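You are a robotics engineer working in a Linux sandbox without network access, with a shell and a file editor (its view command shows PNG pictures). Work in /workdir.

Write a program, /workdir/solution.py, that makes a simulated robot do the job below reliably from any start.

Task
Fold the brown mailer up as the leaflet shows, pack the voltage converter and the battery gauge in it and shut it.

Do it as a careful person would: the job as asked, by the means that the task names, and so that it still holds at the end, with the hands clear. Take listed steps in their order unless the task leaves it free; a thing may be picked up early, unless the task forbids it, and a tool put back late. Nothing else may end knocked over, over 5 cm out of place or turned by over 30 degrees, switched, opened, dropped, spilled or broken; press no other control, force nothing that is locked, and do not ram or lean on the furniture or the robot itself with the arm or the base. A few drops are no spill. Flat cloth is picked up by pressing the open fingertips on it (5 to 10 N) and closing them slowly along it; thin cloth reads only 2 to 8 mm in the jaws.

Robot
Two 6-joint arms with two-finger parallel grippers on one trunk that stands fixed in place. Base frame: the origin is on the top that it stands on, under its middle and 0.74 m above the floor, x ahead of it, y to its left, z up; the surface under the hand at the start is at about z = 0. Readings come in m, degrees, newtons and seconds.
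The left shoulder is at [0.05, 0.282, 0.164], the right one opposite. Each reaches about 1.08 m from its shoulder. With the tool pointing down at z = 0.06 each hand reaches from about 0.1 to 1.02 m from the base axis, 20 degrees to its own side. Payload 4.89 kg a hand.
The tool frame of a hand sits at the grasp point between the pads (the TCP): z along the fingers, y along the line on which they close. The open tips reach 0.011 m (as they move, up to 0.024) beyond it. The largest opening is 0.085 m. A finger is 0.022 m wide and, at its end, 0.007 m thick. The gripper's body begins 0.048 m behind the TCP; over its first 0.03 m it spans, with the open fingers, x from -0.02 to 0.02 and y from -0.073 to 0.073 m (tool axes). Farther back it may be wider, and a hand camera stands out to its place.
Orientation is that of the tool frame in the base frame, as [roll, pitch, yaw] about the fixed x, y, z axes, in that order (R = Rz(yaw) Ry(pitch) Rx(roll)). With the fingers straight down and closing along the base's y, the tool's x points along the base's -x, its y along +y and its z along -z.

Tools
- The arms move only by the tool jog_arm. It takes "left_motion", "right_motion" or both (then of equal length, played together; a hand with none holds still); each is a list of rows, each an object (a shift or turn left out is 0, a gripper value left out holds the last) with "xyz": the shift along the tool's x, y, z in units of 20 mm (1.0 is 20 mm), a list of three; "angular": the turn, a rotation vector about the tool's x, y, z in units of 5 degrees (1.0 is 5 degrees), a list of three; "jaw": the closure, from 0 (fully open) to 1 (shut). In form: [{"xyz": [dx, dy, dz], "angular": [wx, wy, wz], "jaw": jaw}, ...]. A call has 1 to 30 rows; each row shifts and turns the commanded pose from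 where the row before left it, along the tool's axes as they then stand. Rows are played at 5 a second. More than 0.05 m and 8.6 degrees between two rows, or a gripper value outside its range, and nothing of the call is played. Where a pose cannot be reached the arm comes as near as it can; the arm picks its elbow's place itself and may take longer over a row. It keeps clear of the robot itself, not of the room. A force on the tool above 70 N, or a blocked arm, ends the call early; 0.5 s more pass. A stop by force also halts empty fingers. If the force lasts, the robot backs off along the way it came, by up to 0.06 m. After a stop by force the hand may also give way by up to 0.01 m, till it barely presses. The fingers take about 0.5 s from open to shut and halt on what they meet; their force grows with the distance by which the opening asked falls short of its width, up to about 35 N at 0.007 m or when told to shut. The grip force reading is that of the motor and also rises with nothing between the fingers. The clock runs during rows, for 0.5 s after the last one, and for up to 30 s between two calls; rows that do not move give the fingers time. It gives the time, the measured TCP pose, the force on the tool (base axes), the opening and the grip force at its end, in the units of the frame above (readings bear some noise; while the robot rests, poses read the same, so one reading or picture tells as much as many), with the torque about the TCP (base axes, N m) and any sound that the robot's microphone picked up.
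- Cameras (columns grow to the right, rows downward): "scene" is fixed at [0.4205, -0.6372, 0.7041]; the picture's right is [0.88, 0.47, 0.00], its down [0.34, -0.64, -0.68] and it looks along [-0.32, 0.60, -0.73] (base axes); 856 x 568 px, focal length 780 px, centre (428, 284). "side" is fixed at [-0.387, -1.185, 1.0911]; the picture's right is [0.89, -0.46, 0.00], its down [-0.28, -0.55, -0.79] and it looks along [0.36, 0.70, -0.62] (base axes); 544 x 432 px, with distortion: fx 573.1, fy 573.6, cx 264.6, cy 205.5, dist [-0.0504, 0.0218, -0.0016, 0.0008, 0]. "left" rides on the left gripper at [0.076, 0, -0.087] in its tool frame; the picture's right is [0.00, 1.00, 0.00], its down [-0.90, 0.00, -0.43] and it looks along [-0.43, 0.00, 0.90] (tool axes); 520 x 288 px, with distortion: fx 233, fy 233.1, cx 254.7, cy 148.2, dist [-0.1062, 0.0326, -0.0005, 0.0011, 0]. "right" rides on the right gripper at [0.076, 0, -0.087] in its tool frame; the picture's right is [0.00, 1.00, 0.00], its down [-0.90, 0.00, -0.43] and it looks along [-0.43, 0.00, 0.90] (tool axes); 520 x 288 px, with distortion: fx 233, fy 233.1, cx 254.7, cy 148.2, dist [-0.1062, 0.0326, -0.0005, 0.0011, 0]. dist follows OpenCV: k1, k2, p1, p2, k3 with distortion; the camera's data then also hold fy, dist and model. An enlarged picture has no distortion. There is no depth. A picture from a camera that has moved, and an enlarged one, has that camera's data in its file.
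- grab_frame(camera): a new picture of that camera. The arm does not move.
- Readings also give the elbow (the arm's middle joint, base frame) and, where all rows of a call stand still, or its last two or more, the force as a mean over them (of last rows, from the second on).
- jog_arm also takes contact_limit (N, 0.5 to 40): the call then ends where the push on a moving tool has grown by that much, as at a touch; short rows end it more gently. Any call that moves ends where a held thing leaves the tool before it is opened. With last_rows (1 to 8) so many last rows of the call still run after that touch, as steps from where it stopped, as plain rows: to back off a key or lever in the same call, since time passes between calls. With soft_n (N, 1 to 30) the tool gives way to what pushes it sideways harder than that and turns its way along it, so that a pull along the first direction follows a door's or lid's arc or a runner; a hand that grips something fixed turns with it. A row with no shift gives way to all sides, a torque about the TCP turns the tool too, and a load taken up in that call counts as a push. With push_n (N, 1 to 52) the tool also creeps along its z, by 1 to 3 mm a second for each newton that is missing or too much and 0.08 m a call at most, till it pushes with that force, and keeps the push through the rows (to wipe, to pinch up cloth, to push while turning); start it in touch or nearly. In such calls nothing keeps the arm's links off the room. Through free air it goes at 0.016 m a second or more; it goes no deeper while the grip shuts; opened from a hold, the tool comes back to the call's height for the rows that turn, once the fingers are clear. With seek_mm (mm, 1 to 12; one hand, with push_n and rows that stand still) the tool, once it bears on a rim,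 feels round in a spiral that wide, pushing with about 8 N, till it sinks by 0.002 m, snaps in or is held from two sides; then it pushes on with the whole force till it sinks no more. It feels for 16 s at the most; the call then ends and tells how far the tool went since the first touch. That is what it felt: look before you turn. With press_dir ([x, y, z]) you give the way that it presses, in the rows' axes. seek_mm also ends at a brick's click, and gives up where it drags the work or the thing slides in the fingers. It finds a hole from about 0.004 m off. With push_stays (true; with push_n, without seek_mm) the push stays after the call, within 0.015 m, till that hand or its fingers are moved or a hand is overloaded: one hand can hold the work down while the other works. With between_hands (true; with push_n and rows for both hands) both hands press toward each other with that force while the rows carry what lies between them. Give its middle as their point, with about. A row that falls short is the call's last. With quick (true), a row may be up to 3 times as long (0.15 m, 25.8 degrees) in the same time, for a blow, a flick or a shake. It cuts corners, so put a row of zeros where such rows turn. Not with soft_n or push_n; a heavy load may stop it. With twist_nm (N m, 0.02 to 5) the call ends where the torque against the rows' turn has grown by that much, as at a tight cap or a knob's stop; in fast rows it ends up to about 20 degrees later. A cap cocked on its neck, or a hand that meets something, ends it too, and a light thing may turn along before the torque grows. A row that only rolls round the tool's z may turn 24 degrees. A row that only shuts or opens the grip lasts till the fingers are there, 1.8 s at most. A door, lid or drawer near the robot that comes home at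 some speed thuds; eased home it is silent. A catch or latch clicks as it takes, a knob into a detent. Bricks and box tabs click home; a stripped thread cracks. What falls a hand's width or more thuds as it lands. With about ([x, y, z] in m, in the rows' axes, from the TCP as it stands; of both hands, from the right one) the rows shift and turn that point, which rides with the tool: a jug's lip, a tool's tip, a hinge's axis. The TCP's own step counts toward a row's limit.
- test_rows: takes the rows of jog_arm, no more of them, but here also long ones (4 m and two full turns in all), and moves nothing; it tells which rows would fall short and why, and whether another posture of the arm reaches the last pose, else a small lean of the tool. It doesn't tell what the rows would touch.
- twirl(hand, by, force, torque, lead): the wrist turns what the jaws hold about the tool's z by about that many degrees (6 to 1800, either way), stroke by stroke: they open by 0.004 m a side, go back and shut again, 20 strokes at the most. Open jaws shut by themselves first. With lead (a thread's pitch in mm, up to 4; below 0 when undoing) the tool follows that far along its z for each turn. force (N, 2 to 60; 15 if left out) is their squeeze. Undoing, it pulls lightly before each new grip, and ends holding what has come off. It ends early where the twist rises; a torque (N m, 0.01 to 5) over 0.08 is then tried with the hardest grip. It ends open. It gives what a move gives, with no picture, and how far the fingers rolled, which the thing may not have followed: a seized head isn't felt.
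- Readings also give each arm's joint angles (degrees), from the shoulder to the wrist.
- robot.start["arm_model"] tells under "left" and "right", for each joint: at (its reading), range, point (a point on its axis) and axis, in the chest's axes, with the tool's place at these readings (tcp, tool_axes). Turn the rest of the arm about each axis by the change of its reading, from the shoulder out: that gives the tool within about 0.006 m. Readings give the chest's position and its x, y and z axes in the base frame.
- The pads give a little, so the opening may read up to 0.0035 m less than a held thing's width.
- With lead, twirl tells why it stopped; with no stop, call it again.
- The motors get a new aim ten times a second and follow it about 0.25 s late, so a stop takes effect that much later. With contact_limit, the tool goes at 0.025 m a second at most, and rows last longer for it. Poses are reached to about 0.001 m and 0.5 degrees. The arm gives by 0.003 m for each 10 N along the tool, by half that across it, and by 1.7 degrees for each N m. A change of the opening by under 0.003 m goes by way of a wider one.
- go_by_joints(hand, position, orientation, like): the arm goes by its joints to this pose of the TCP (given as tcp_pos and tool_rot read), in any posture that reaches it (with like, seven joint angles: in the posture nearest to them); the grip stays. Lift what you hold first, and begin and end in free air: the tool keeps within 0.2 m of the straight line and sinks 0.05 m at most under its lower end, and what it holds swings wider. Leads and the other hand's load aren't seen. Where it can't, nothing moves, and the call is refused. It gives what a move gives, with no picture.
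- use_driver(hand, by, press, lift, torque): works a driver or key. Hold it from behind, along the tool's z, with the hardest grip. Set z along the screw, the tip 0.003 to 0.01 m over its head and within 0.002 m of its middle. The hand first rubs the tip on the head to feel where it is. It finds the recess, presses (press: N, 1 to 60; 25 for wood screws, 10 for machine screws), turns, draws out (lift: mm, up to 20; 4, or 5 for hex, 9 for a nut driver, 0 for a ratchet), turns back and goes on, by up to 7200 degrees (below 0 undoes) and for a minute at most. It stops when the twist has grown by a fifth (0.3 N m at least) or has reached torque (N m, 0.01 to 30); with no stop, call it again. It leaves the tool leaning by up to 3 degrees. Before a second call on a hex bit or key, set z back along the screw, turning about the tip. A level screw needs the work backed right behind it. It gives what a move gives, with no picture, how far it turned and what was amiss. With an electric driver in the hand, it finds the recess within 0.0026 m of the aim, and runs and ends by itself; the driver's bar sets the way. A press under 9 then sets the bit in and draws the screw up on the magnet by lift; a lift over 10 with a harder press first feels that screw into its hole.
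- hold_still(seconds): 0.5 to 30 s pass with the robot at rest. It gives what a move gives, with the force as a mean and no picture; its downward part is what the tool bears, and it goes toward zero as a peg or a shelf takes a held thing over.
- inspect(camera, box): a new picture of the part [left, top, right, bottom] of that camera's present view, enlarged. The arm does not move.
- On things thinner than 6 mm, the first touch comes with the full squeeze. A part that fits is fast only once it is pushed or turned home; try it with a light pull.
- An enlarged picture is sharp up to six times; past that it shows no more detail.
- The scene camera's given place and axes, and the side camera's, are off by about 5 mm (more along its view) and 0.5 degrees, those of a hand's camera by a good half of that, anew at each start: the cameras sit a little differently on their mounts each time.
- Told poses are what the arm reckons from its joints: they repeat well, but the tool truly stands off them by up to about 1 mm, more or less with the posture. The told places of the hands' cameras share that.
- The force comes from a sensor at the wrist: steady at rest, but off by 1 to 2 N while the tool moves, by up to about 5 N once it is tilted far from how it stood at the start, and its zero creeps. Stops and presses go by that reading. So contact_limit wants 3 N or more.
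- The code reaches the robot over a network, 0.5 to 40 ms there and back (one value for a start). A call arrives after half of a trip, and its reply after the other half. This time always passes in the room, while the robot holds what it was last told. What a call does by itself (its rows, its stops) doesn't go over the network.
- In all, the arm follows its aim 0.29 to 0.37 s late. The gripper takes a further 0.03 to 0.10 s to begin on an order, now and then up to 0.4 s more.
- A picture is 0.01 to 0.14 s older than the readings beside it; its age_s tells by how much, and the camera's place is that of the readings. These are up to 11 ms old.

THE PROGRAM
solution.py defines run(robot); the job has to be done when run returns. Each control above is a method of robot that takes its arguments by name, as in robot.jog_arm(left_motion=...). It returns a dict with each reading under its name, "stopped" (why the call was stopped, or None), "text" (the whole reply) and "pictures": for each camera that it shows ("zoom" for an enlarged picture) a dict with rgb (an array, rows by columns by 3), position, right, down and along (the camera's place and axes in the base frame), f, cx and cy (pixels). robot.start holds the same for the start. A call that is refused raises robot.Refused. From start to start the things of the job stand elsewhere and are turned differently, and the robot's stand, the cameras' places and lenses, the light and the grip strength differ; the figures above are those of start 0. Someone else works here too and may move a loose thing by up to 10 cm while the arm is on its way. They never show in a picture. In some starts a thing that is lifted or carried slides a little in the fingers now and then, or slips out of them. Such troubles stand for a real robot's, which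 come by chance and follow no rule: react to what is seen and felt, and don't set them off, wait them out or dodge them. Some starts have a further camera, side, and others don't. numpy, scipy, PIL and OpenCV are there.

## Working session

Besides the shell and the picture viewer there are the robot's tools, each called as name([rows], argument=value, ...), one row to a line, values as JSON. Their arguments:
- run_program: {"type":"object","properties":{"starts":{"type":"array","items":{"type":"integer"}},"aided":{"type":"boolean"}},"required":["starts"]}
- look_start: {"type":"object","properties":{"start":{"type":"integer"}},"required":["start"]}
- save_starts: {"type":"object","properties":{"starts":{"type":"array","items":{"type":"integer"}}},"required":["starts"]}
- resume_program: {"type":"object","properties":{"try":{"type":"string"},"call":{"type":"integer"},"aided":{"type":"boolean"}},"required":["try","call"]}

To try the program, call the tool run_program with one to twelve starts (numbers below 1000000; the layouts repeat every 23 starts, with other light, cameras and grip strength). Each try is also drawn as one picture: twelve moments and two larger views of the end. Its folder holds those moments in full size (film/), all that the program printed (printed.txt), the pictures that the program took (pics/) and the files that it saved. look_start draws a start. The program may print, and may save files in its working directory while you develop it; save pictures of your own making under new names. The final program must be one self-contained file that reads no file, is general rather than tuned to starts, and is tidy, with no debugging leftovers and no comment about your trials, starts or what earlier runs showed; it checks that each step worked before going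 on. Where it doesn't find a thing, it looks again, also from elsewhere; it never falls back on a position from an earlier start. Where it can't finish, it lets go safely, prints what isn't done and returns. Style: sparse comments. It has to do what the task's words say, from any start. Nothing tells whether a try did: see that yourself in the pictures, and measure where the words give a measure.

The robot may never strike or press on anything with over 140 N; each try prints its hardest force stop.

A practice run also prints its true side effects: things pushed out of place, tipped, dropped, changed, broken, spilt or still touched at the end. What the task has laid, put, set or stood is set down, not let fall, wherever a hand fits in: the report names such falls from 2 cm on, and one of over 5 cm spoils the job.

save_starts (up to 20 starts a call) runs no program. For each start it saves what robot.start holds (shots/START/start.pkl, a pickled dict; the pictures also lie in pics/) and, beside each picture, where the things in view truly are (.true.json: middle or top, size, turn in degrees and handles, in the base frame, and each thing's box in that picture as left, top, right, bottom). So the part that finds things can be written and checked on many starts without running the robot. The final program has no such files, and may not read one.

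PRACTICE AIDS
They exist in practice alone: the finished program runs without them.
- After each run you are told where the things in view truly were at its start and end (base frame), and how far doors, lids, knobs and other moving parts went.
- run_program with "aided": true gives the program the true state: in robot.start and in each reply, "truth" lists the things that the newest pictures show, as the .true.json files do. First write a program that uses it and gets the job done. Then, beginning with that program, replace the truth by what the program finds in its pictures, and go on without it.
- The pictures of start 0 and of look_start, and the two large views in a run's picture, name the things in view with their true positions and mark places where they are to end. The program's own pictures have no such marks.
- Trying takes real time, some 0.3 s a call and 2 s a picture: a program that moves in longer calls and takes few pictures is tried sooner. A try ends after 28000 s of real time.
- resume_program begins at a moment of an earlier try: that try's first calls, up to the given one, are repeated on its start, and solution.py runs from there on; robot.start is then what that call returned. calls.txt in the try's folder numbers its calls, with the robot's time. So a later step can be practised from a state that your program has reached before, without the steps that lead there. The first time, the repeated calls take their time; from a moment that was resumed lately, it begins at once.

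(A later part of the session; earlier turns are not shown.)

View /workdir/v.png

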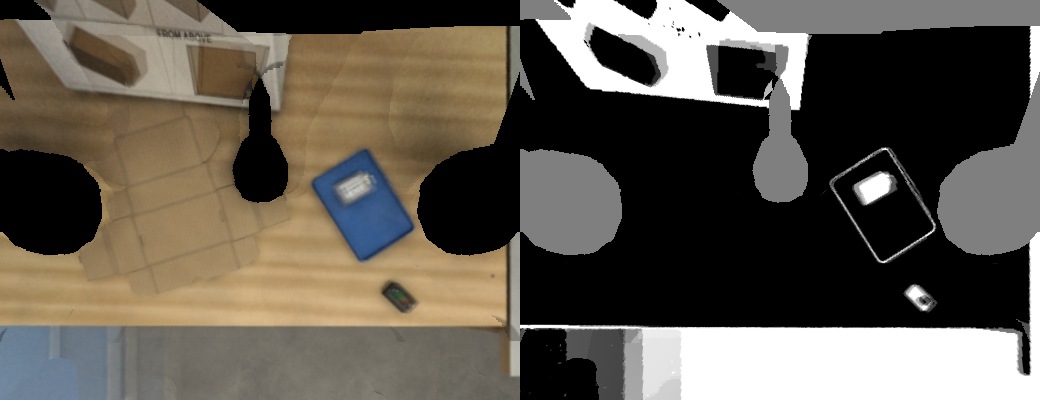

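```bash
cd /workdir; wc -l src/*; cat src/10_geometry.py
```

```text
   294 src/10_geometry.py
   163 src/20_rig.py
   268 src/30_vision.py
   150 src/35_room.py
   241 src/40_strokes.py
   281 src/45_plan.py
   575 src/50_job.py
    73 src/dev.py
  2045 total
"""Folds the roll-end mailer, packs the converter and the gauge in it and shuts it."""
import contextlib
import heapq
import itertools
import re

import cv2
import numpy as np
from scipy import ndimage
from scipy.optimize import least_squares
from scipy.spatial import cKDTree
from scipy.spatial.distance import cdist
from scipy.spatial.transform import Rotation

SIDE = {'left': 1, 'right': -1}
OTHER = {'left': 'right', 'right': 'left'}


class Trouble(Exception):
    pass


class Cramped(Trouble):
    pass


def vec(*values):
    return np.array(values, float)


X, Y, Z = np.eye(3)


def unit(v):
    return v / np.linalg.norm(v)


def turn(axis, degrees):
    return cv2.Rodrigues(unit(axis) * np.radians(degrees))[0]


def cos(degrees):
    return np.cos(np.radians(degrees))


def sin(degrees):
    return np.sin(np.radians(degrees))


def wrap(degrees, period=360):
    return (degrees + period / 2) % period - period / 2


def rotvec(R):
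    return Rotation.from_matrix(R).as_rotvec()


def upright(x, lean=0, toward=X):
    """Tool axes: fingers down, camera toward x, then the wrist leaned toward a direction."""
    x = unit(vec(x[0], x[1], 0))
    return turn(np.cross(Z, toward), lean) @ np.column_stack([x, np.cross(x, Z), -Z])


def reach_of(jaw):
    """How far the fingertips stand beyond the TCP."""
    return 0.011 + 0.0132 * (1 - (1 - jaw) ** 2)


def jaw_for(opening):
    return float(np.clip(1 - opening / 0.085, 0, 1))


def pose_at(point, R, local, jaw=1.0):
    """The pose (position, axes, jaw) that brings a point of the tool to a place."""
    return point - R @ local, R, jaw


def between(a, b, step=0.04, swing=8.0, extra_roll=0):
    """Poses that lead from a to b; the roll about the tool's z may go the long way round."""
    axis = np.cross(a[1][:, 2], b[1][:, 2])
    tilt = np.degrees(np.arctan2(np.linalg.norm(axis), a[1][:, 2] @ b[1][:, 2]))
    axis = axis if tilt > 1e-6 else Z
    rest = (turn(axis, tilt) @ a[1]).T @ b[1]
    roll = np.degrees(np.arctan2(rest[1, 0], rest[0, 0]))
    roll -= np.sign(roll) * extra_roll
    n = int(max(1, np.ceil(np.linalg.norm(b[0] - a[0]) / step), np.ceil(np.hypot(tilt, roll) / swing)))
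    return [(a[0] + (b[0] - a[0]) * t, turn(axis, tilt * t) @ a[1] @ turn(Z, roll * t), a[2] + (b[2] - a[2]) * t)
            for t in np.arange(1, n + 1) / n]


def through(poses, **limits):
    return [p for a, b in zip(poses, poses[1:]) for p in between(a, b, **limits)]


def shifted(pose, shift):
    return pose[0] + shift, pose[1], pose[2]


# ---- the robot as balls (x, y, z, radius)

def chain(a, b, radius, n):
    points = a[..., None, :] + (b - a)[..., None, :] * np.linspace(0, 1, n)[:, None]
    return np.concatenate([points, np.full((*points.shape[:-1], 1), radius)], -1)


POST = np.vstack([chain(vec(0, 0, 0.008), vec(0, 0, 0.035), 0.046, 3), chain(vec(-0.06, 0, 0.09), vec(0.035, 0, 0.09), 0.034, 5),
                  chain(vec(0, 0, 0.1), vec(-0.12, 0, 0.8), 0.023, 28)])
ARM_FEET = np.vstack([chain(vec(0.06, y, 0), vec(0.06, y, 0.2), radius, n)[:k] for y in (0.42, -0.42) for radius, n, k in ((0.088, 2, 1), (0.068, 6, 6))])
NOTHING = np.zeros((0, 4))
PADS = 6  # so many of a hand's first balls are its pads
ELBOW_ROOM = 0.27, 0.64, 0.61  # how far the arms may swing out behind, beside and ahead of the stand
AMPLE = 0.03


def hand_shape(jaw):
    w, tip = 0.0425 * (1 - jaw), reach_of(jaw)
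    finger = [(0.005, w + 0.003, tip - 0.007, 0.006), (-0.005, w + 0.003, tip - 0.007, 0.006), (0, w + 0.004, tip - 0.019, 0.011),
              (0, w + 0.008, tip - 0.034, 0.013), (0, 0.016 + 0.85 * w, tip - 0.05, 0.015), (0, 0.03 + 0.6 * w, -0.042, 0.017),
              (0, 0.045 + 0.24 * w, -0.062, 0.019), (0, 0.02, -0.068, 0.022), (0, 0.025, -0.09, 0.022)]
    balls = [(x, s * y, z, r) for x, y, z, r in finger for s in (1, -1)]
    balls += [(-0.038, 0, -0.096, 0.02), (-0.038, 0, -0.112, 0.02), (0.082, 0, -0.098, 0.026), (0.05, 0, -0.115, 0.014)]
    return balls + [(0, 0, z, 0.04) for z in (-0.125, -0.15, -0.18, -0.21, -0.242, -0.265)]


HAND_SHAPES = np.array([hand_shape(jaw) for jaw in np.linspace(0, 1, 101)])


def hand_balls(path, shape=None):
    p, R, jaw = map(np.array, zip(*path))
    balls = HAND_SHAPES[np.rint(jaw * 100).astype(int)] if shape is None else np.tile(shape, (len(p), 1, 1))
    balls[..., :3] = p[:, None] + balls[..., :3] @ R.transpose(0, 2, 1)
    return balls


def arm_balls(hand, path):
    """For each pose the balls of the arm's upper and lower part; and how far the path stays from the arm's limits."""
    p, R, _ = map(np.array, zip(*path))
    s = SIDE[hand]
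    shoulder, wrist = np.tile(vec(0.06, 0.42 * s, 0.164), (len(p), 1)), p - 0.242 * R[..., 2]
    dx, dy, _ = (wrist - shoulder).T
    out = np.hypot(dx, dy)
    pan = np.arctan2(dy, dx) + s * np.arcsin(0.134 / np.maximum(out, 0.135))
    ahead, inward = np.stack([np.cos(pan), np.sin(pan), 0 * pan], 1), s * np.stack([np.sin(pan), -np.cos(pan), 0 * pan], 1)
    link = s * np.cross(inward, R[..., 2])
    bent = np.linalg.norm(link, axis=1)
    link /= bent[:, None] + 1e-9
    bend = wrist - 0.1 * link
    x, z = ((bend - shoulder) * ahead).sum(1), (bend - shoulder)[:, 2]
    span = np.hypot(x, z)
    last = np.unwrap(np.arctan2(-s * (R[..., 1] * link).sum(1), -(R[..., 0] * link).sum(1)))
    lift = np.arctan2(x, z) - np.arccos(np.clip((span ** 2 + 0.425 ** 2 - 0.392 ** 2) / (2 * 0.425 * span), -1, 1))
    elbow = shoulder + 0.425 * (np.sin(lift)[:, None] * ahead + np.cos(lift)[:, None] * Z)
    upper = [chain(shoulder - 0.08 * Z, shoulder + 0.02 * Z, 0.065, 3), chain(shoulder + 0.06 * inward, shoulder + 0.158 * inward, 0.06, 3),
             chain(shoulder + 0.138 * inward, elbow + 0.138 * inward, 0.052, 9), chain(elbow + 0.15 * inward, elbow + 0.02 * inward, 0.057, 4)]
    forearm = elbow + 0.007 * inward, bend - 0.127 * inward
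    lower = [chain(forearm[0], 1.055 * forearm[1] - 0.055 * forearm[0], 0.046, 11), chain(bend - 0.147 * inward, bend, 0.042, 5),
             chain(bend - 0.02 * link, wrist, 0.042, 4)]
    slack = np.min([out - 0.17, bent - 0.4, span - 0.17, 0.795 - span, 0.15 * (np.radians(171) - abs(last))])
    return np.hstack(upper), np.hstack(lower), slack


def all_balls(hand, path):
    return np.hstack([hand_balls(path), *arm_balls(hand, path)[:2]]).reshape(-1, 4)


def bulk(hand, path):
    """The arm as the robot reckons it when it keeps its arms apart: stouter, and with open fingers."""
    upper, lower, _ = arm_balls(hand, path)
    parts = hand_balls(path), hand_balls([(p, R, 0) for p, R, _ in path])[:, :16], lower[:, 11:], lower[:, :11], upper
    return np.hstack([part + vec(0, 0, 0, more) for part, more in zip(parts, (0.002, -0.005, 0.004, 0.01, 0.032))]).reshape(-1, 4)


def gap(a, b):
    """The least distance between two sets of balls, up to AMPLE."""
    a = a.reshape(-1, 4)
    for _ in range(3):
        if not len(b):
            return AMPLE
        low, high = (b[:, :3] - b[:, 3:]).min(0) - AMPLE, (b[:, :3] + b[:, 3:]).max(0) + AMPLE
        a, b = b, a[np.all((a[:, :3] + a[:, 3:] > low) & (a[:, :3] - a[:, 3:] < high), 1)]
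    return (cdist(a[:, :3], b[:, :3]) - a[:, 3:] - b[:, 3]).min(initial=AMPLE)


def clearance(hand, path, hard, bodies=NOTHING, load=None, enough=-1.0):
    """The least room along a path; bodies are the other arm's, load is what the hand holds."""
    upper, lower, least = arm_balls(hand, path)
    if least < enough:
        return least
    own = hand_balls(path)
    apart = np.linalg.norm(own[:, :, None, :3] - upper[:, None, :, :3], axis=3) - own[:, :, None, 3] - upper[:, None, :, 3] - 0.014
    x, y, z, radius = np.hstack([own[:, PADS:], lower, upper]).T
    least = min(least, apart.min(), (z - radius).min() + 0.01, *(limit - (way + radius).max() for limit, way in zip(ELBOW_ROOM, (-x, abs(y), x))))
    if load is not None:
        own = np.hstack([own, hand_balls(path, load)])
    firm = np.column_stack([hard[:, :3], np.maximum(hard[:, 3], 0.003)])
    for part, others in (own, POST), (own, hard), *itertools.product((lower, upper), (POST, firm)):
        if least >= enough:
            least = min(least, gap(part, others))
    if least >= enough and len(bodies):
        least = min(least, gap(bulk(hand, path), bodies), gap(own, bodies))
    return least


def sampled(path, count=12):
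    return path[::max(1, len(path) // count)] + path[-1:]


# ---- the mailer: u along its length, v toward the lid, from the middle of its floor

CARD = 0.003
HINGE_V, HINGE_U, EAR_U = 0.0515, 0.088, 0.085


def mirrored(half):
    return half + [(-u, v) for u, v in half[::-1]]


def make_panels():
    """name: (parent, distance of the hinge from the middle, outward direction, outline in the flat blank)."""
    notch = [(0.011 * cos(a), -0.111 + 0.011 * sin(a)) for a in (0, 30, 60)]
    corner = [(0.0524 + 0.02 * cos(a), 0.243 + 0.02 * sin(a)) for a in (0, 30, 60, 90)]
    panels = {'floor': (None, HINGE_V, Y, mirrored([(0.088, -0.0515), (0.088, 0.0515)])),
              'front': ('floor', HINGE_V, -Y, mirrored(notch[::-1] + [(0.085, -0.111), (0.085, -0.0515)])),
              'back': ('floor', HINGE_V, Y, mirrored([(0.085, 0.0515), (0.085, 0.11)])),
              'lid': ('back', 0.11, Y, mirrored([(0.0778, 0.11), (0.0778, 0.21)])),
              'flap': ('lid', 0.21, Y, mirrored([(0.0724, 0.21)] + corner))}
    ear = [(0.085, 0.0545), (0.1327, 0.0545), (0.1327, 0.0935), (0.1074, 0.107), (0.085, 0.109)]
    wing = [(0.0778, 0.113), (0.0837, 0.114), (0.096, 0.12), (0.1117, 0.1335), (0.1268, 0.154), (0.1268, 0.1864), (0.0778, 0.204)]
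    inner = [(0.154, 0.0486), (0.2117, 0.0455), (0.2117, 0.009), (0.2144, 0.009)]
    for s in (1, -1):
        ends = {'outer': ('floor', HINGE_U, [(0.088, -0.0529), (0.147, -0.0529), (0.147, 0.0529), (0.088, 0.0529)]),
                'top': (('outer', s), 0.147, [(0.147, -0.0529), (0.154, -0.0486), (0.154, 0.0486), (0.147, 0.0529)]),
                'inner': (('top', s), 0.154, [(u, -v) for u, v in inner] + inner[::-1]),
                'front ear': ('front', EAR_U, [(u, -v) for u, v in ear[::-1]]),
                'back ear': ('back', EAR_U, ear), 'wing': ('lid', 0.077, wing)}
        for name, (parent, hinge, outline) in ends.items():
            panels[name, s] = (parent, hinge, s * X, [(s * u, v) for u, v in outline[::s]])
    return {name: (*rest, np.array([(u, v, CARD / 2) for u, v in outline])) for name, (*rest, outline) in panels.items()}


PANELS = make_panels()


def spread(outline, step):
    """Points on and within an outline."""
    rim = [a + (b - a) * t for a, b in zip(outline, np.roll(outline, -1, 0))
           for t in np.arange(0, 1, step / max(step, np.linalg.norm(b - a)))]
    low, high = outline.min(0), outline.max(0)
    grid = [vec(u, v, low[2]) for u in np.arange(low[0] + step, high[0], step) for v in np.arange(low[1] + step, high[1], step)]
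    return np.array(rim + [p for p in grid if cv2.pointPolygonTest(outline[:, :2].astype('f4'), (p[0], p[1]), False) > 0])


PANEL_POINTS = {name: spread(panel[3], 0.012) for name, panel in PANELS.items()}


class Mailer:
    """Where the mailer lies and how far each crease is folded (degrees); the floor's is minus the back's while it rests on its lid."""

    def __init__(self, x, y, yaw, folds=None):
        self.centre, self.yaw, self.R = vec(x, y, 0), yaw, turn(Z, yaw)
        self.folds = {**dict.fromkeys(PANELS, 0), **(folds or {})}
        self.u, self.v = self.R[:, 0], self.R[:, 1]

    def at(self, u, v, z):
        return self.centre + self.R @ vec(u, v, z)

    def local(self, point):
        return (point - self.centre) @ self.R

    def moved(self, x, y, yaw):
        return Mailer(x, y, yaw, self.folds)

    def near(self, other, distance, degrees):
        return np.linalg.norm(self.centre - other.centre) < distance and abs(wrap(self.yaw - other.yaw)) < degrees

    def folded(self, folds):
        return Mailer(*self.centre[:2], self.yaw, {**self.folds, **folds})

    def frames(self):
        """For each panel, the turn and shift that take it from the flat blank to its place."""
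        frames = {None: (self.R, self.centre)}
        for name, (parent, hinge, out, _) in PANELS.items():
            R, t = frames[parent]
            fold, pivot = turn(np.cross(out, Z), self.folds[name]), hinge * out + CARD / 2 * Z
            frames[name] = R @ fold, t + R @ (pivot - fold @ pivot)
        return frames

    def balls(self, without=()):
        frames = self.frames()
        points = np.vstack([p @ frames[n][0].T + frames[n][1] for n, p in PANEL_POINTS.items() if n not in without])
        return np.column_stack([points, np.full(len(points), CARD / 2)])

    def balance(self):
        return self.balls()[:, :3].mean(0)
```

```bash
cd /workdir; cat src/20_rig.py; cat src/30_vision.py
```

```text
# ---- the arms

NARROW, TRIES = 0.005, 2500  # the least room on a route, and how many random poses are tried to find one


def around_shoulder(hand, path, bulge):
    """Bends a straight path into an arc about the arm's first axis."""
    axis = vec(0.06, 0.42 * SIDE[hand], 0)
    t = np.linspace(0, 1, len(path))
    (x0, y0, _), (x1, y1, _) = path[0][0] - axis, path[-1][0] - axis
    radius = np.interp(t, (0, 1), np.hypot((x0, x1), (y0, y1))) + bulge * np.sin(np.pi * t)
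    angle = np.interp(t, (0, 1), np.arctan2((y0, y1), (x0, x1)))
    return [(axis + vec(r * np.cos(a), r * np.sin(a), p[2]), R, jaw) for r, a, (p, R, jaw) in zip(radius, angle, path)]


def random_route(ends, rooms, free, tries):
    """Two trees of poses grow from the ends toward random poses, and toward each other, till they meet."""
    def mark(pose):
        return np.append(pose[0], 0.06 * pose[1])

    def grow(side, target):
        branch = trees[side][np.linalg.norm(marks[side] - mark(target), axis=1).argmin()]
        steps = between(branch[-1], target, 0.04, 18)
        pose = (*steps[0][:2], branch[-1][2] if len(steps) > 1 else target[2])
        if not free([branch[-1], pose], NARROW if len(branch) > 1 else min(NARROW, rooms[side])):
            return None
        trees[side].append(branch + [pose])
        marks[side].append(mark(pose))
        return len(steps) - 1

    trees, marks, chance = [[[pose]] for pose in ends], [[mark(pose)] for pose in ends], np.random.default_rng(0)
    for side in np.arange(tries) % 2:
        p, R, jaw = ends[side]
        axes = upright(turn(Z, chance.normal(0, 90)) @ R[:, 0], chance.uniform(0, 40), turn(Z, chance.uniform(0, 360)) @ X)
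        left = grow(side, (p + chance.uniform((-0.25, -0.25, 0), 0.25), axes, jaw)) is not None
        while left:
            left = grow(1 - side, trees[side][-1][-1])
            if left == 0:
                way, path = trees[0][-1] + trees[1][-1][::-1], [0]
                while path[-1] < len(way) - 1:
                    path.append(next((k for k in range(len(way) - 1, path[-1] + 1, -1) if free([way[path[-1]], way[k]], NARROW)), path[-1] + 1))
                return [way[k] for k in path]
    return None


class Rig:
    """Keeps the commanded poses and turns paths of poses into rows."""

    def __init__(self, robot):
        self.robot, self.reading, self.clicks, self.barred = robot, robot.start, 0, []
        self.aim = {h: (*self.measured(h), jaw_for(robot.start[h + '_opening'])) for h in SIDE}

    def measured(self, hand):
        return vec(*self.reading[hand + '_tcp_pos']), Rotation.from_euler('xyz', self.reading[hand + '_tool_rot'], True).as_matrix()

    def force(self, hand):
        return vec(*self.reading[hand + '_force'])

    def opening(self, hand):
        return self.reading[hand + '_opening']

    def rows(self, hand, path):
        rows, (p, R, _) = [], self.aim[hand]
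        for q, S, jaw in path:
            rows.append({'xyz': (R.T @ (q - p) / 0.02).tolist(), 'angular': (np.degrees(rotvec(R.T @ S)) / 5).tolist(),
                         'jaw': float(np.clip(jaw, 0, 1))})
            p, R = q, S
        return rows

    def play(self, paths, carrying=False, **options):
        """Plays a path for one hand or both; False if that was stopped on the way."""
        count = max(map(len, paths.values()))
        paths = {h: list(path) + [path[-1]] * (count - len(path)) for h, path in paths.items()}
        first = 0
        while first < count:
            part = {h: path[first:first + 30] for h, path in paths.items()}
            self.reading = self.robot.jog_arm(**{h + '_motion': self.rows(h, path) for h, path in part.items()}, **options)
            self.aim.update({h: path[-1] for h, path in part.items()})
            self.clicks += 'click' in self.reading['text']
            stop = self.reading['stopped']
            short = not stop and re.search(r'(left|right) hand out of reach.*?row (\d+)', self.reading['text'])
            if short and np.linalg.norm(self.measured(short[1])[0] - self.aim[short[1]][0]) > 0.008:
                self.barred += [(*pose[0], 0.012) for pose in part.get(short[1], [])[int(short[2]) - 1:][:1]]
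                self.resync(short[1])
                raise Cramped('a hand cannot reach its place')
            if not stop:
                first += 30
                continue
            row = re.search(r'row (\d+)', stop)
            done = min(count - 1, first + (int(row[1]) - 1 if row else 0))
            self.aim = {h: (*self.measured(h), paths[h][done][2] if h in paths else self.aim[h][2]) for h in SIDE}
            if carrying or 'left the tool' not in stop:
                return False
            # Card that was only brushed by both pads counts as let go, too.
            first = done + 1
            rest = {h: through([self.aim[h], path[min(first, count - 1)]], step=0.01) + path[first + 1:] for h, path in paths.items()}
            return self.play(rest, **options)
        return True

    def go(self, hand, *poses, step=0.04, swing=8.0, **options):
        return self.play({hand: through([self.aim[hand], *poses], step=step, swing=swing)}, **options)

    def move(self, hand, *poses, **options):
        if not self.go(hand, *poses, **options):
            raise Trouble(f"the {hand} hand was stopped: {self.reading['stopped']}")

    def grip(self, hand, jaw, rows=2):
        self.play({hand: [(*self.aim[hand][:2], jaw)] * rows})

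    def touch(self, hand, shift, force=4.0, step=0.002):
        """Moves till the tool meets something; True if it did."""
        return not self.go(hand, shifted(self.aim[hand], shift), step=step, contact_limit=force)

    def press(self, hand, force):
        """Bears down with this force till the hand is next moved."""
        pose = self.aim[hand]
        self.play({hand: [pose] * 6}, push_n=force, push_stays=True, press_dir=(pose[1].T @ -Z).tolist())
        self.resync(hand)

    def wait(self, seconds):
        self.reading = self.robot.hold_still(seconds=seconds)

    def bodies(self, hand):
        return bulk(hand, [self.aim[hand]])

    def route(self, hand, goal, hard, load=None, tries=TRIES, start=None, bodies=None):
        """A path to the goal that keeps clear of everything, or None; narrow ones are taken in short steps."""
        ends, bodies = (start or self.aim[hand], goal), self.bodies(OTHER[hand]) if bodies is None else bodies

        def free(path, need):
            return clearance(hand, path[:1] + through(path, step=0.012, swing=4), hard, bodies, load, need) >= need

        def raised(pose, height, along_tool):
            return shifted(pose, max(0, height - pose[0][2]) * (pose[1][:, 2] / min(-0.7, pose[1][2, 2]) if along_tool else Z))

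        rooms = [clearance(hand, [pose], hard, bodies, load) - 0.002 for pose in ends]
        for margin, height in itertools.product((0.02, 0.01, NARROW), (0, 0.06, 0.11, 0.16, 0.22, 0.3)):
            exits = [[p for p in (raised(pose, height, False), raised(pose, height, True)) if free([pose, p], min(margin, room))][:1]
                     for pose, room in zip(ends, rooms)]
            for a, b, bulge, extra in itertools.product(*exits, (None, 0, -0.05, 0.08), (0, 360)):
                middle = [a] + between(a, b, 0.03, 7, extra)
                middle = middle if bulge is None else around_shoulder(hand, middle, bulge)
                if free(middle, margin):
                    return through([ends[0]] + middle + [goal], step=0.04 if margin > NARROW else 0.012)
        path = random_route(ends, rooms, free, tries)
        return path and through(path, step=0.012, swing=4)

    def travel(self, hand, goal, hard, load=None):
        path = self.route(hand, goal, hard, load)
        if path is None:
            raise Cramped(f'the {hand} hand finds no free way')
        if not self.play({hand: path + [goal]}, carrying=load is not None):
            raise Trouble(f"the {hand} hand was stopped on its way: {self.reading['stopped']}")
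        self.resync(hand)
        if np.linalg.norm(self.aim[hand][0] - goal[0]) > 0.0015:
            self.move(hand, goal)
            self.resync(hand)

    def resync(self, hand):
        """In free air the hand stands where it is aimed."""
        self.aim[hand] = (*self.measured(hand), self.aim[hand][2])


# ---- pictures

BINS = 16
CAMERA, SIGHT = vec(0.076, 0, -0.087), vec(-sin(15), 0, cos(15))


def viewpoint(target, distance, x, tilt):
    """The pose from which the hand's camera sees a target above its fingers, looking away from x."""
    return pose_at(target, upright(x, 15 - tilt, -x), CAMERA + distance * SIGHT, 0.0)


def line_strength(grey, width=1.3):
    """For BINS directions, how much each pixel looks like an edge or a dark line across that direction (0 to 1)."""
    y, x = np.mgrid[-8:9, -8:9]
    planes = []
    for angle in np.arange(BINS) * 180 / BINS:
        across, along = (x * cos(angle) + y * sin(angle)) / width, (y * cos(angle) - x * sin(angle)) / 3.0
        bell = np.exp(-(across ** 2 + along ** 2) / 2)
        step, dip = across * bell, (across ** 2 - 1) * bell
        step, dip = [cv2.filter2D(grey, -1, (k - bell * k.sum() / bell.sum()) / abs(k).sum()) for k in (step, dip)]
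        planes.append(0.6 * step ** 2 + 1.5 * np.maximum(dip, 0) ** 2)
    return np.array(planes)


def squash(energy, valid):
    grain = np.median(energy.mean(0)[valid]) if valid.any() else 1.0
    return energy / (energy + 2 * np.roll(energy, BINS // 2, 0) + 0.25 * energy.max(0) + 8 * grain + 1e-6)


class View:
    """A picture with its camera; mount corrects the told place (turn and shift in the camera's axes)."""

    def __init__(self, name, picture, robot_balls, mounts):
        self.name, self.picture, self.mounts, self.rgb = name, picture, mounts, picture['rgb']
        self.told = np.column_stack([picture[k] for k in ('right', 'down', 'along')])
        self.free = np.ones(self.rgb.shape[:2], np.uint8)
        rim = np.array([(cos(a), sin(a), 0) for a in range(0, 360, 30)])
        for ball in robot_balls:
            ray = ball[:3] - self.place()[0]
            if ray @ self.told[:, 2] > 1.2 * ball[3] and np.linalg.norm(ray) > ball[3] + 0.012:
                disc = rim @ np.linalg.svd(ray[None])[2][[1, 2, 0]]
                cv2.fillConvexPoly(self.free, np.clip(self.project(ball[:3] + 1.1 * ball[3] * disc), -4000, 4000).astype(np.int32), 0)
        self.free = cv2.erode(self.free, np.ones((7, 7)), borderValue=0) > 0
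        self.grey = np.log(self.rgb.mean(2, dtype='f4') + 12)
        self.energy = line_strength(self.grey)
        self.lines = squash(self.energy, self.free)

    def place(self, mount=None):
        mount = self.mounts[self.name] if mount is None else mount
        return self.picture['position'] + self.told @ mount[3:], self.told @ cv2.Rodrigues(mount[:3])[0]

    def project(self, points, mount=None):
        position, axes = self.place(mount)
        local, c = (points - position) @ axes, self.picture
        depth = np.maximum(local[..., 2], np.hypot(local[..., 0], local[..., 1]) / 5 + 1e-6)
        x, y = local[..., 0] / depth, local[..., 1] / depth
        k1, k2, p1, p2, k3 = c.get('dist', np.zeros(5))
        r = np.minimum(x * x + y * y, 2.5)
        radial = 1 + r * (k1 + r * (k2 + r * k3))
        x, y = x * radial + 2 * p1 * x * y + p2 * (r + 2 * x * x), y * radial + 2 * p2 * x * y + p1 * (r + 2 * y * y)
        return np.stack([x * c['f'] + c['cx'], y * c.get('fy', c['f']) + c['cy']], -1)

    def at(self, image, points):
        """The image's values where points appear, and whether they are in free view."""
        size = vec(*self.free.shape[::-1])
        column, row = np.moveaxis(np.rint(np.clip(self.project(points), 0, size - 1)).astype(int), -1, 0)
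        return image[row, column], self.free[row, column]

    def flattened(self, image, grid):
        pixels = np.clip(self.project(grid), -10, 4000).astype('f4')
        return cv2.remap(image, pixels, None, cv2.INTER_LINEAR, borderMode=cv2.BORDER_REPLICATE), self.at(image, grid)[1]

    def across(self, points, tangents):
        """Pixels, unit normals and direction bins of line pieces."""
        pixels = self.project(points)
        along = self.project(points + 0.001 * tangents) - pixels
        angle = np.arctan2(along[:, 0], -along[:, 1])
        return pixels, np.column_stack([np.cos(angle), np.sin(angle)]), np.rint(angle / np.pi * BINS).astype(int) % BINS

    def sample(self, planes, pixels, bins):
        bins = np.broadcast_to(bins, pixels.shape[:-1])
        return ndimage.map_coordinates(planes, [bins, pixels[..., 1], pixels[..., 0]], order=1)


def plane(xs, ys, z):
    return np.stack([*np.meshgrid(xs, ys, indexing='ij'), np.full((len(xs), len(ys)), z)], -1)


# ---- finding the mailer by its edges and creases

def make_edges():
    points, tangents, owners = [], [], []
    for name, (*_, outline) in PANELS.items():
        for a, b in zip(outline, np.roll(outline, -1, 0)):
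            n = int(round(np.linalg.norm(b - a) / 0.006))
            for t in (np.arange(n) + 0.5) / max(n, 1):
                points.append(a + (b - a) * t), tangents.append(unit(b - a)), owners.append(list(PANELS).index(name))
    return np.array(points), np.array(tangents), np.array(owners)


def make_chart():
    """The panels' numbers on a millimetre grid over the flat blank."""
    chart = np.full((600, 600), 255, np.uint8)
    for number, (*_, outline) in enumerate(PANELS.values()):
        cv2.fillPoly(chart, [np.rint(outline[:, 1::-1] * 1000 + 300).astype(np.int32)], number)
    return chart


EDGE_POINTS, EDGE_TANGENTS, EDGE_OWNERS = make_edges()
CHART = make_chart()
CHANCE = 0.2  # the line strength that speaks neither for nor against an edge


def edges_of(mailer):
    frames = mailer.frames()
    R, shift = [np.array([frames[name][k] for name in PANELS])[EDGE_OWNERS] for k in (0, 1)]
    points = np.einsum('nij,nj->ni', R, EDGE_POINTS) + shift
    # What lies on the table shows its upper face.
    points[:, 2] = np.maximum(points[:, 2], CARD)
    return points, np.einsum('nij,nj->ni', R, EDGE_TANGENTS)


def in_sight(view, mailer, points):
    eye, frames, seen = view.place()[0], mailer.frames(), view.at(view.free, points)[1]
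    for number, name in enumerate(PANELS):
        R, shift = frames[name]
        start, ends = (eye - shift) @ R - CARD / 2 * Z, (points - shift) @ R - CARD / 2 * Z
        behind = (ends[:, 2] * np.sign(start[2]) < -0.002)
        hits = start + (ends[behind] - start) * (start[2] / (start[2] - ends[behind, 2:]))
        seen[behind] &= CHART[tuple(np.clip(hits[:, :2] * 1000 + 300.5, 0, 599).astype(int).T)] != number
    return seen


def sighted(view, mailer, points, tangents):
    """Which edge points a view shows; their pixels, normals and bins; and their share in the line that they fall on."""
    seen = np.flatnonzero(in_sight(view, mailer, points))
    pixels, normals, bins = view.across(points[seen], tangents[seen])
    spots = np.column_stack([pixels, 3 * cos(360 * bins / BINS), 3 * sin(360 * bins / BINS)])
    crowd = np.maximum(0, 1 - cKDTree(spots).query(spots, 8, distance_upper_bound=3.5)[0] / 3.5).sum(1)
    return seen, pixels, normals, bins, 1 / crowd


def evidence(views, mailer):
    """How much the views speak for the mailer's edges, and how much of them is in sight."""
    edges, total, count = edges_of(mailer), 0, 0
    for view in views:
        _, pixels, _, bins, share = sighted(view, mailer, *edges)
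        total, count = total + share @ (view.sample(view.lines, pixels, bins) - CHANCE), count + share.sum()
    return total, count


def rough_places(views, mailer, reach, yaws, keep=6, step=0.003):
    """The likeliest places within reach, judged by the edges on the table and at the height of the rim."""
    span = int(np.ceil(0.3 / step))
    xs, ys = [c + step * np.arange(-int(r / step) - span, int(r / step) + span + 1) for c, r in zip(mailer.centre, reach)]
    points, tangents = edges_of(mailer)
    seen = np.any([in_sight(view, mailer, points) for view in views], 0) if any(mailer.folds.values()) else np.ones(len(points), bool)
    layers = []
    for z in (CARD, 0.06):
        level = seen & (abs(points[:, 2] - z) < 0.005) & (abs(tangents[:, 2]) < 0.3)
        if level.any():
            flat = [view.flattened(view.grey, plane(xs, ys, z)) for view in views]
            votes = sum((squash(line_strength(grey, 1.1), free) - CHANCE) * free for grey, free in flat)
            votes /= np.sqrt(np.maximum(1, sum(free for _, free in flat)))
            layers.append((points[level] - mailer.centre, tangents[level], votes.astype('f4')))
    found, size = [], (len(xs) - 2 * span, len(ys) - 2 * span)
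    for yaw in yaws:
        score, R = np.zeros(size, 'f4'), turn(Z, yaw)
        for offsets, directions, votes in layers:
            cells, directions = np.rint(offsets @ R.T / step).astype(int) + span, directions @ R.T
            bins = np.rint(np.arctan2(directions[:, 1], -directions[:, 0]) / np.pi * BINS).astype(int) % BINS
            for (i, j, _), k in zip(cells, bins):
                score += votes[k, i:i + size[0], j:j + size[1]]
        for _ in range(3):
            i, j = np.unravel_index(score.argmax(), size)
            found.append((score[i, j], mailer.moved(xs[i + span], ys[j + span], mailer.yaw + yaw)))
            score[max(0, i - 3):i + 4, max(0, j - 3):j + 4] = -np.inf
    places = []
    for _, place in sorted(found, key=lambda f: -f[0]):
        if len(places) < keep and not any(place.near(other, 0.008, 8) for other in places):
            places.append(place)
    return places


def refine(views, mailer, free=(), calibrate=(), windows=(4, 3, 2)):
    """Fits the mailer's place, the free folds (name: limits) and the named cameras' mounts to the nearest lines."""
    mounts, free = views[0].mounts, dict(free)

    def unpack(values):
        moved = mailer.moved(*(mailer.centre[:2] + values[:2] / 1000), mailer.yaw + values[2])
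        moved.folds.update({name: mailer.folds[name] + change for name, change in zip(free, values[3:])})
        own = values[3 + len(free):].reshape(-1, 6) / 1000
        return moved, {**mounts, **dict(zip(calibrate, own))}

    values = np.concatenate([np.zeros(3 + len(free)), *(mounts[name] * 1000 for name in calibrate)])
    doubt = np.concatenate([(20, 20, 10), np.full(len(free), 15), *([6, 6, 6, 3, 3, 3] for _ in calibrate)])
    bounds = np.full((len(values), 2), (-np.inf, np.inf))
    for k, (name, limits) in enumerate(free.items(), 3):
        bounds[k] = vec(*limits) - mailer.folds[name] + (-1e-6, 1e-6)
    for window in windows:
        now, fitted = unpack(values)
        mounts.update(fitted)
        points, tangents = edges_of(now)
        matches, steps = [], np.arange(-window, window + 0.1, 0.25)
        for view in views:
            seen, pixels, normals, bins, share = sighted(view, now, points, tangents)
            track = pixels[:, None] + steps[:, None] * normals[:, None]
            best = (view.sample(view.energy, track, bins[:, None]) * np.exp(-0.5 * (steps / window) ** 2)).argmax(1)
            targets = track[np.arange(len(seen)), best]
            weights = share * np.maximum(0, view.sample(view.lines, targets, bins) - CHANCE / 2) * (abs(steps[best]) < window)
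            matches.append((view, seen, targets, normals, np.sqrt(weights)))

        def misfit(trial):
            moved, tried = unpack(trial)
            ends = edges_of(moved)[0]
            errors = [w * ((view.project(ends[seen], tried[view.name]) - targets) * normals).sum(1) for view, seen, targets, normals, w in matches]
            return np.concatenate([e / np.sqrt(1 + abs(e) / 0.5) for e in errors] + [trial / doubt])

        values = least_squares(misfit, values, max_nfev=6, x_scale=doubt, bounds=bounds.T).x
    mailer, fitted = unpack(values)
    mounts.update(fitted)
    return mailer


def agreement(views, mailer):
    total, count = evidence(views, mailer)
    return total / max(count, 60)


def scan(name, *limits):
    return [{name: angle} for angle in np.arange(*limits)]


def fit_mailer(views, expected, scans):
    """Refits the mailer near its place; each scan lists folds of which one holds. What is hidden stays as expected."""
    def merit(trial):
        return evidence(views, trial)[0] - sum(min(3, 0.1 * abs(trial.folds[name] - expected.folds[name])) for name in angles)

    rolled, mailer = sum(expected.folds['outer', end] > 80 for end in (1, -1)), expected
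    slack = [scan('back', 81, 92, 2)] if rolled else [scan(name, 60, 101, 3) for name in ('back', 'front') if expected.folds[name] > 55]
    if rolled == 2 and expected.folds['lid'] < 30:
        slack.append(scan('lid', -3, 19, 3))
    scans = [trials for trials in slack if not any(set(trials[0]) & set(other[0]) for other in scans)] + list(scans)
    angles = {name: [expected.folds[name], *(trial[name] for trial in trials)] for trials in scans for name in trials[0]}
    for windows in (5, 3, 2), (2, 2):
        for trials in scans:
            mailer = max(mailer, *map(mailer.folded, trials), key=merit)
        free = {name: (min(values) - 1, max(values) + 1) for name, values in angles.items() if mailer.folds[name]}
        mailer = refine(views, mailer, free, windows=windows)
    return mailer


def search_mailer(views, mailer, reach, yaws):
    places = [refine(views, place, windows=(4,)) for place in rough_places(views, mailer, reach, yaws)]
    return max(places, key=lambda place: evidence(views, place)[0])


def find_mailer(views, mailer, scans=(), swing=45):
    """Fits the mailer where it was and, in case it has been moved, where else it seems to be; returns the better."""
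    near = fit_mailer(views, mailer, scans)
    other = search_mailer(views, near, (0.125, 0.125), np.arange(-swing, swing + 1, 3))
    if other.near(near, 0.003, 2):
        return near
    far = fit_mailer(views, mailer.moved(*other.centre[:2], other.yaw), scans)
    better = evidence(views, far)[0] > 1.1 * evidence(views, near)[0] and agreement(views, far) > agreement(views, near)
    return far if better else near
```

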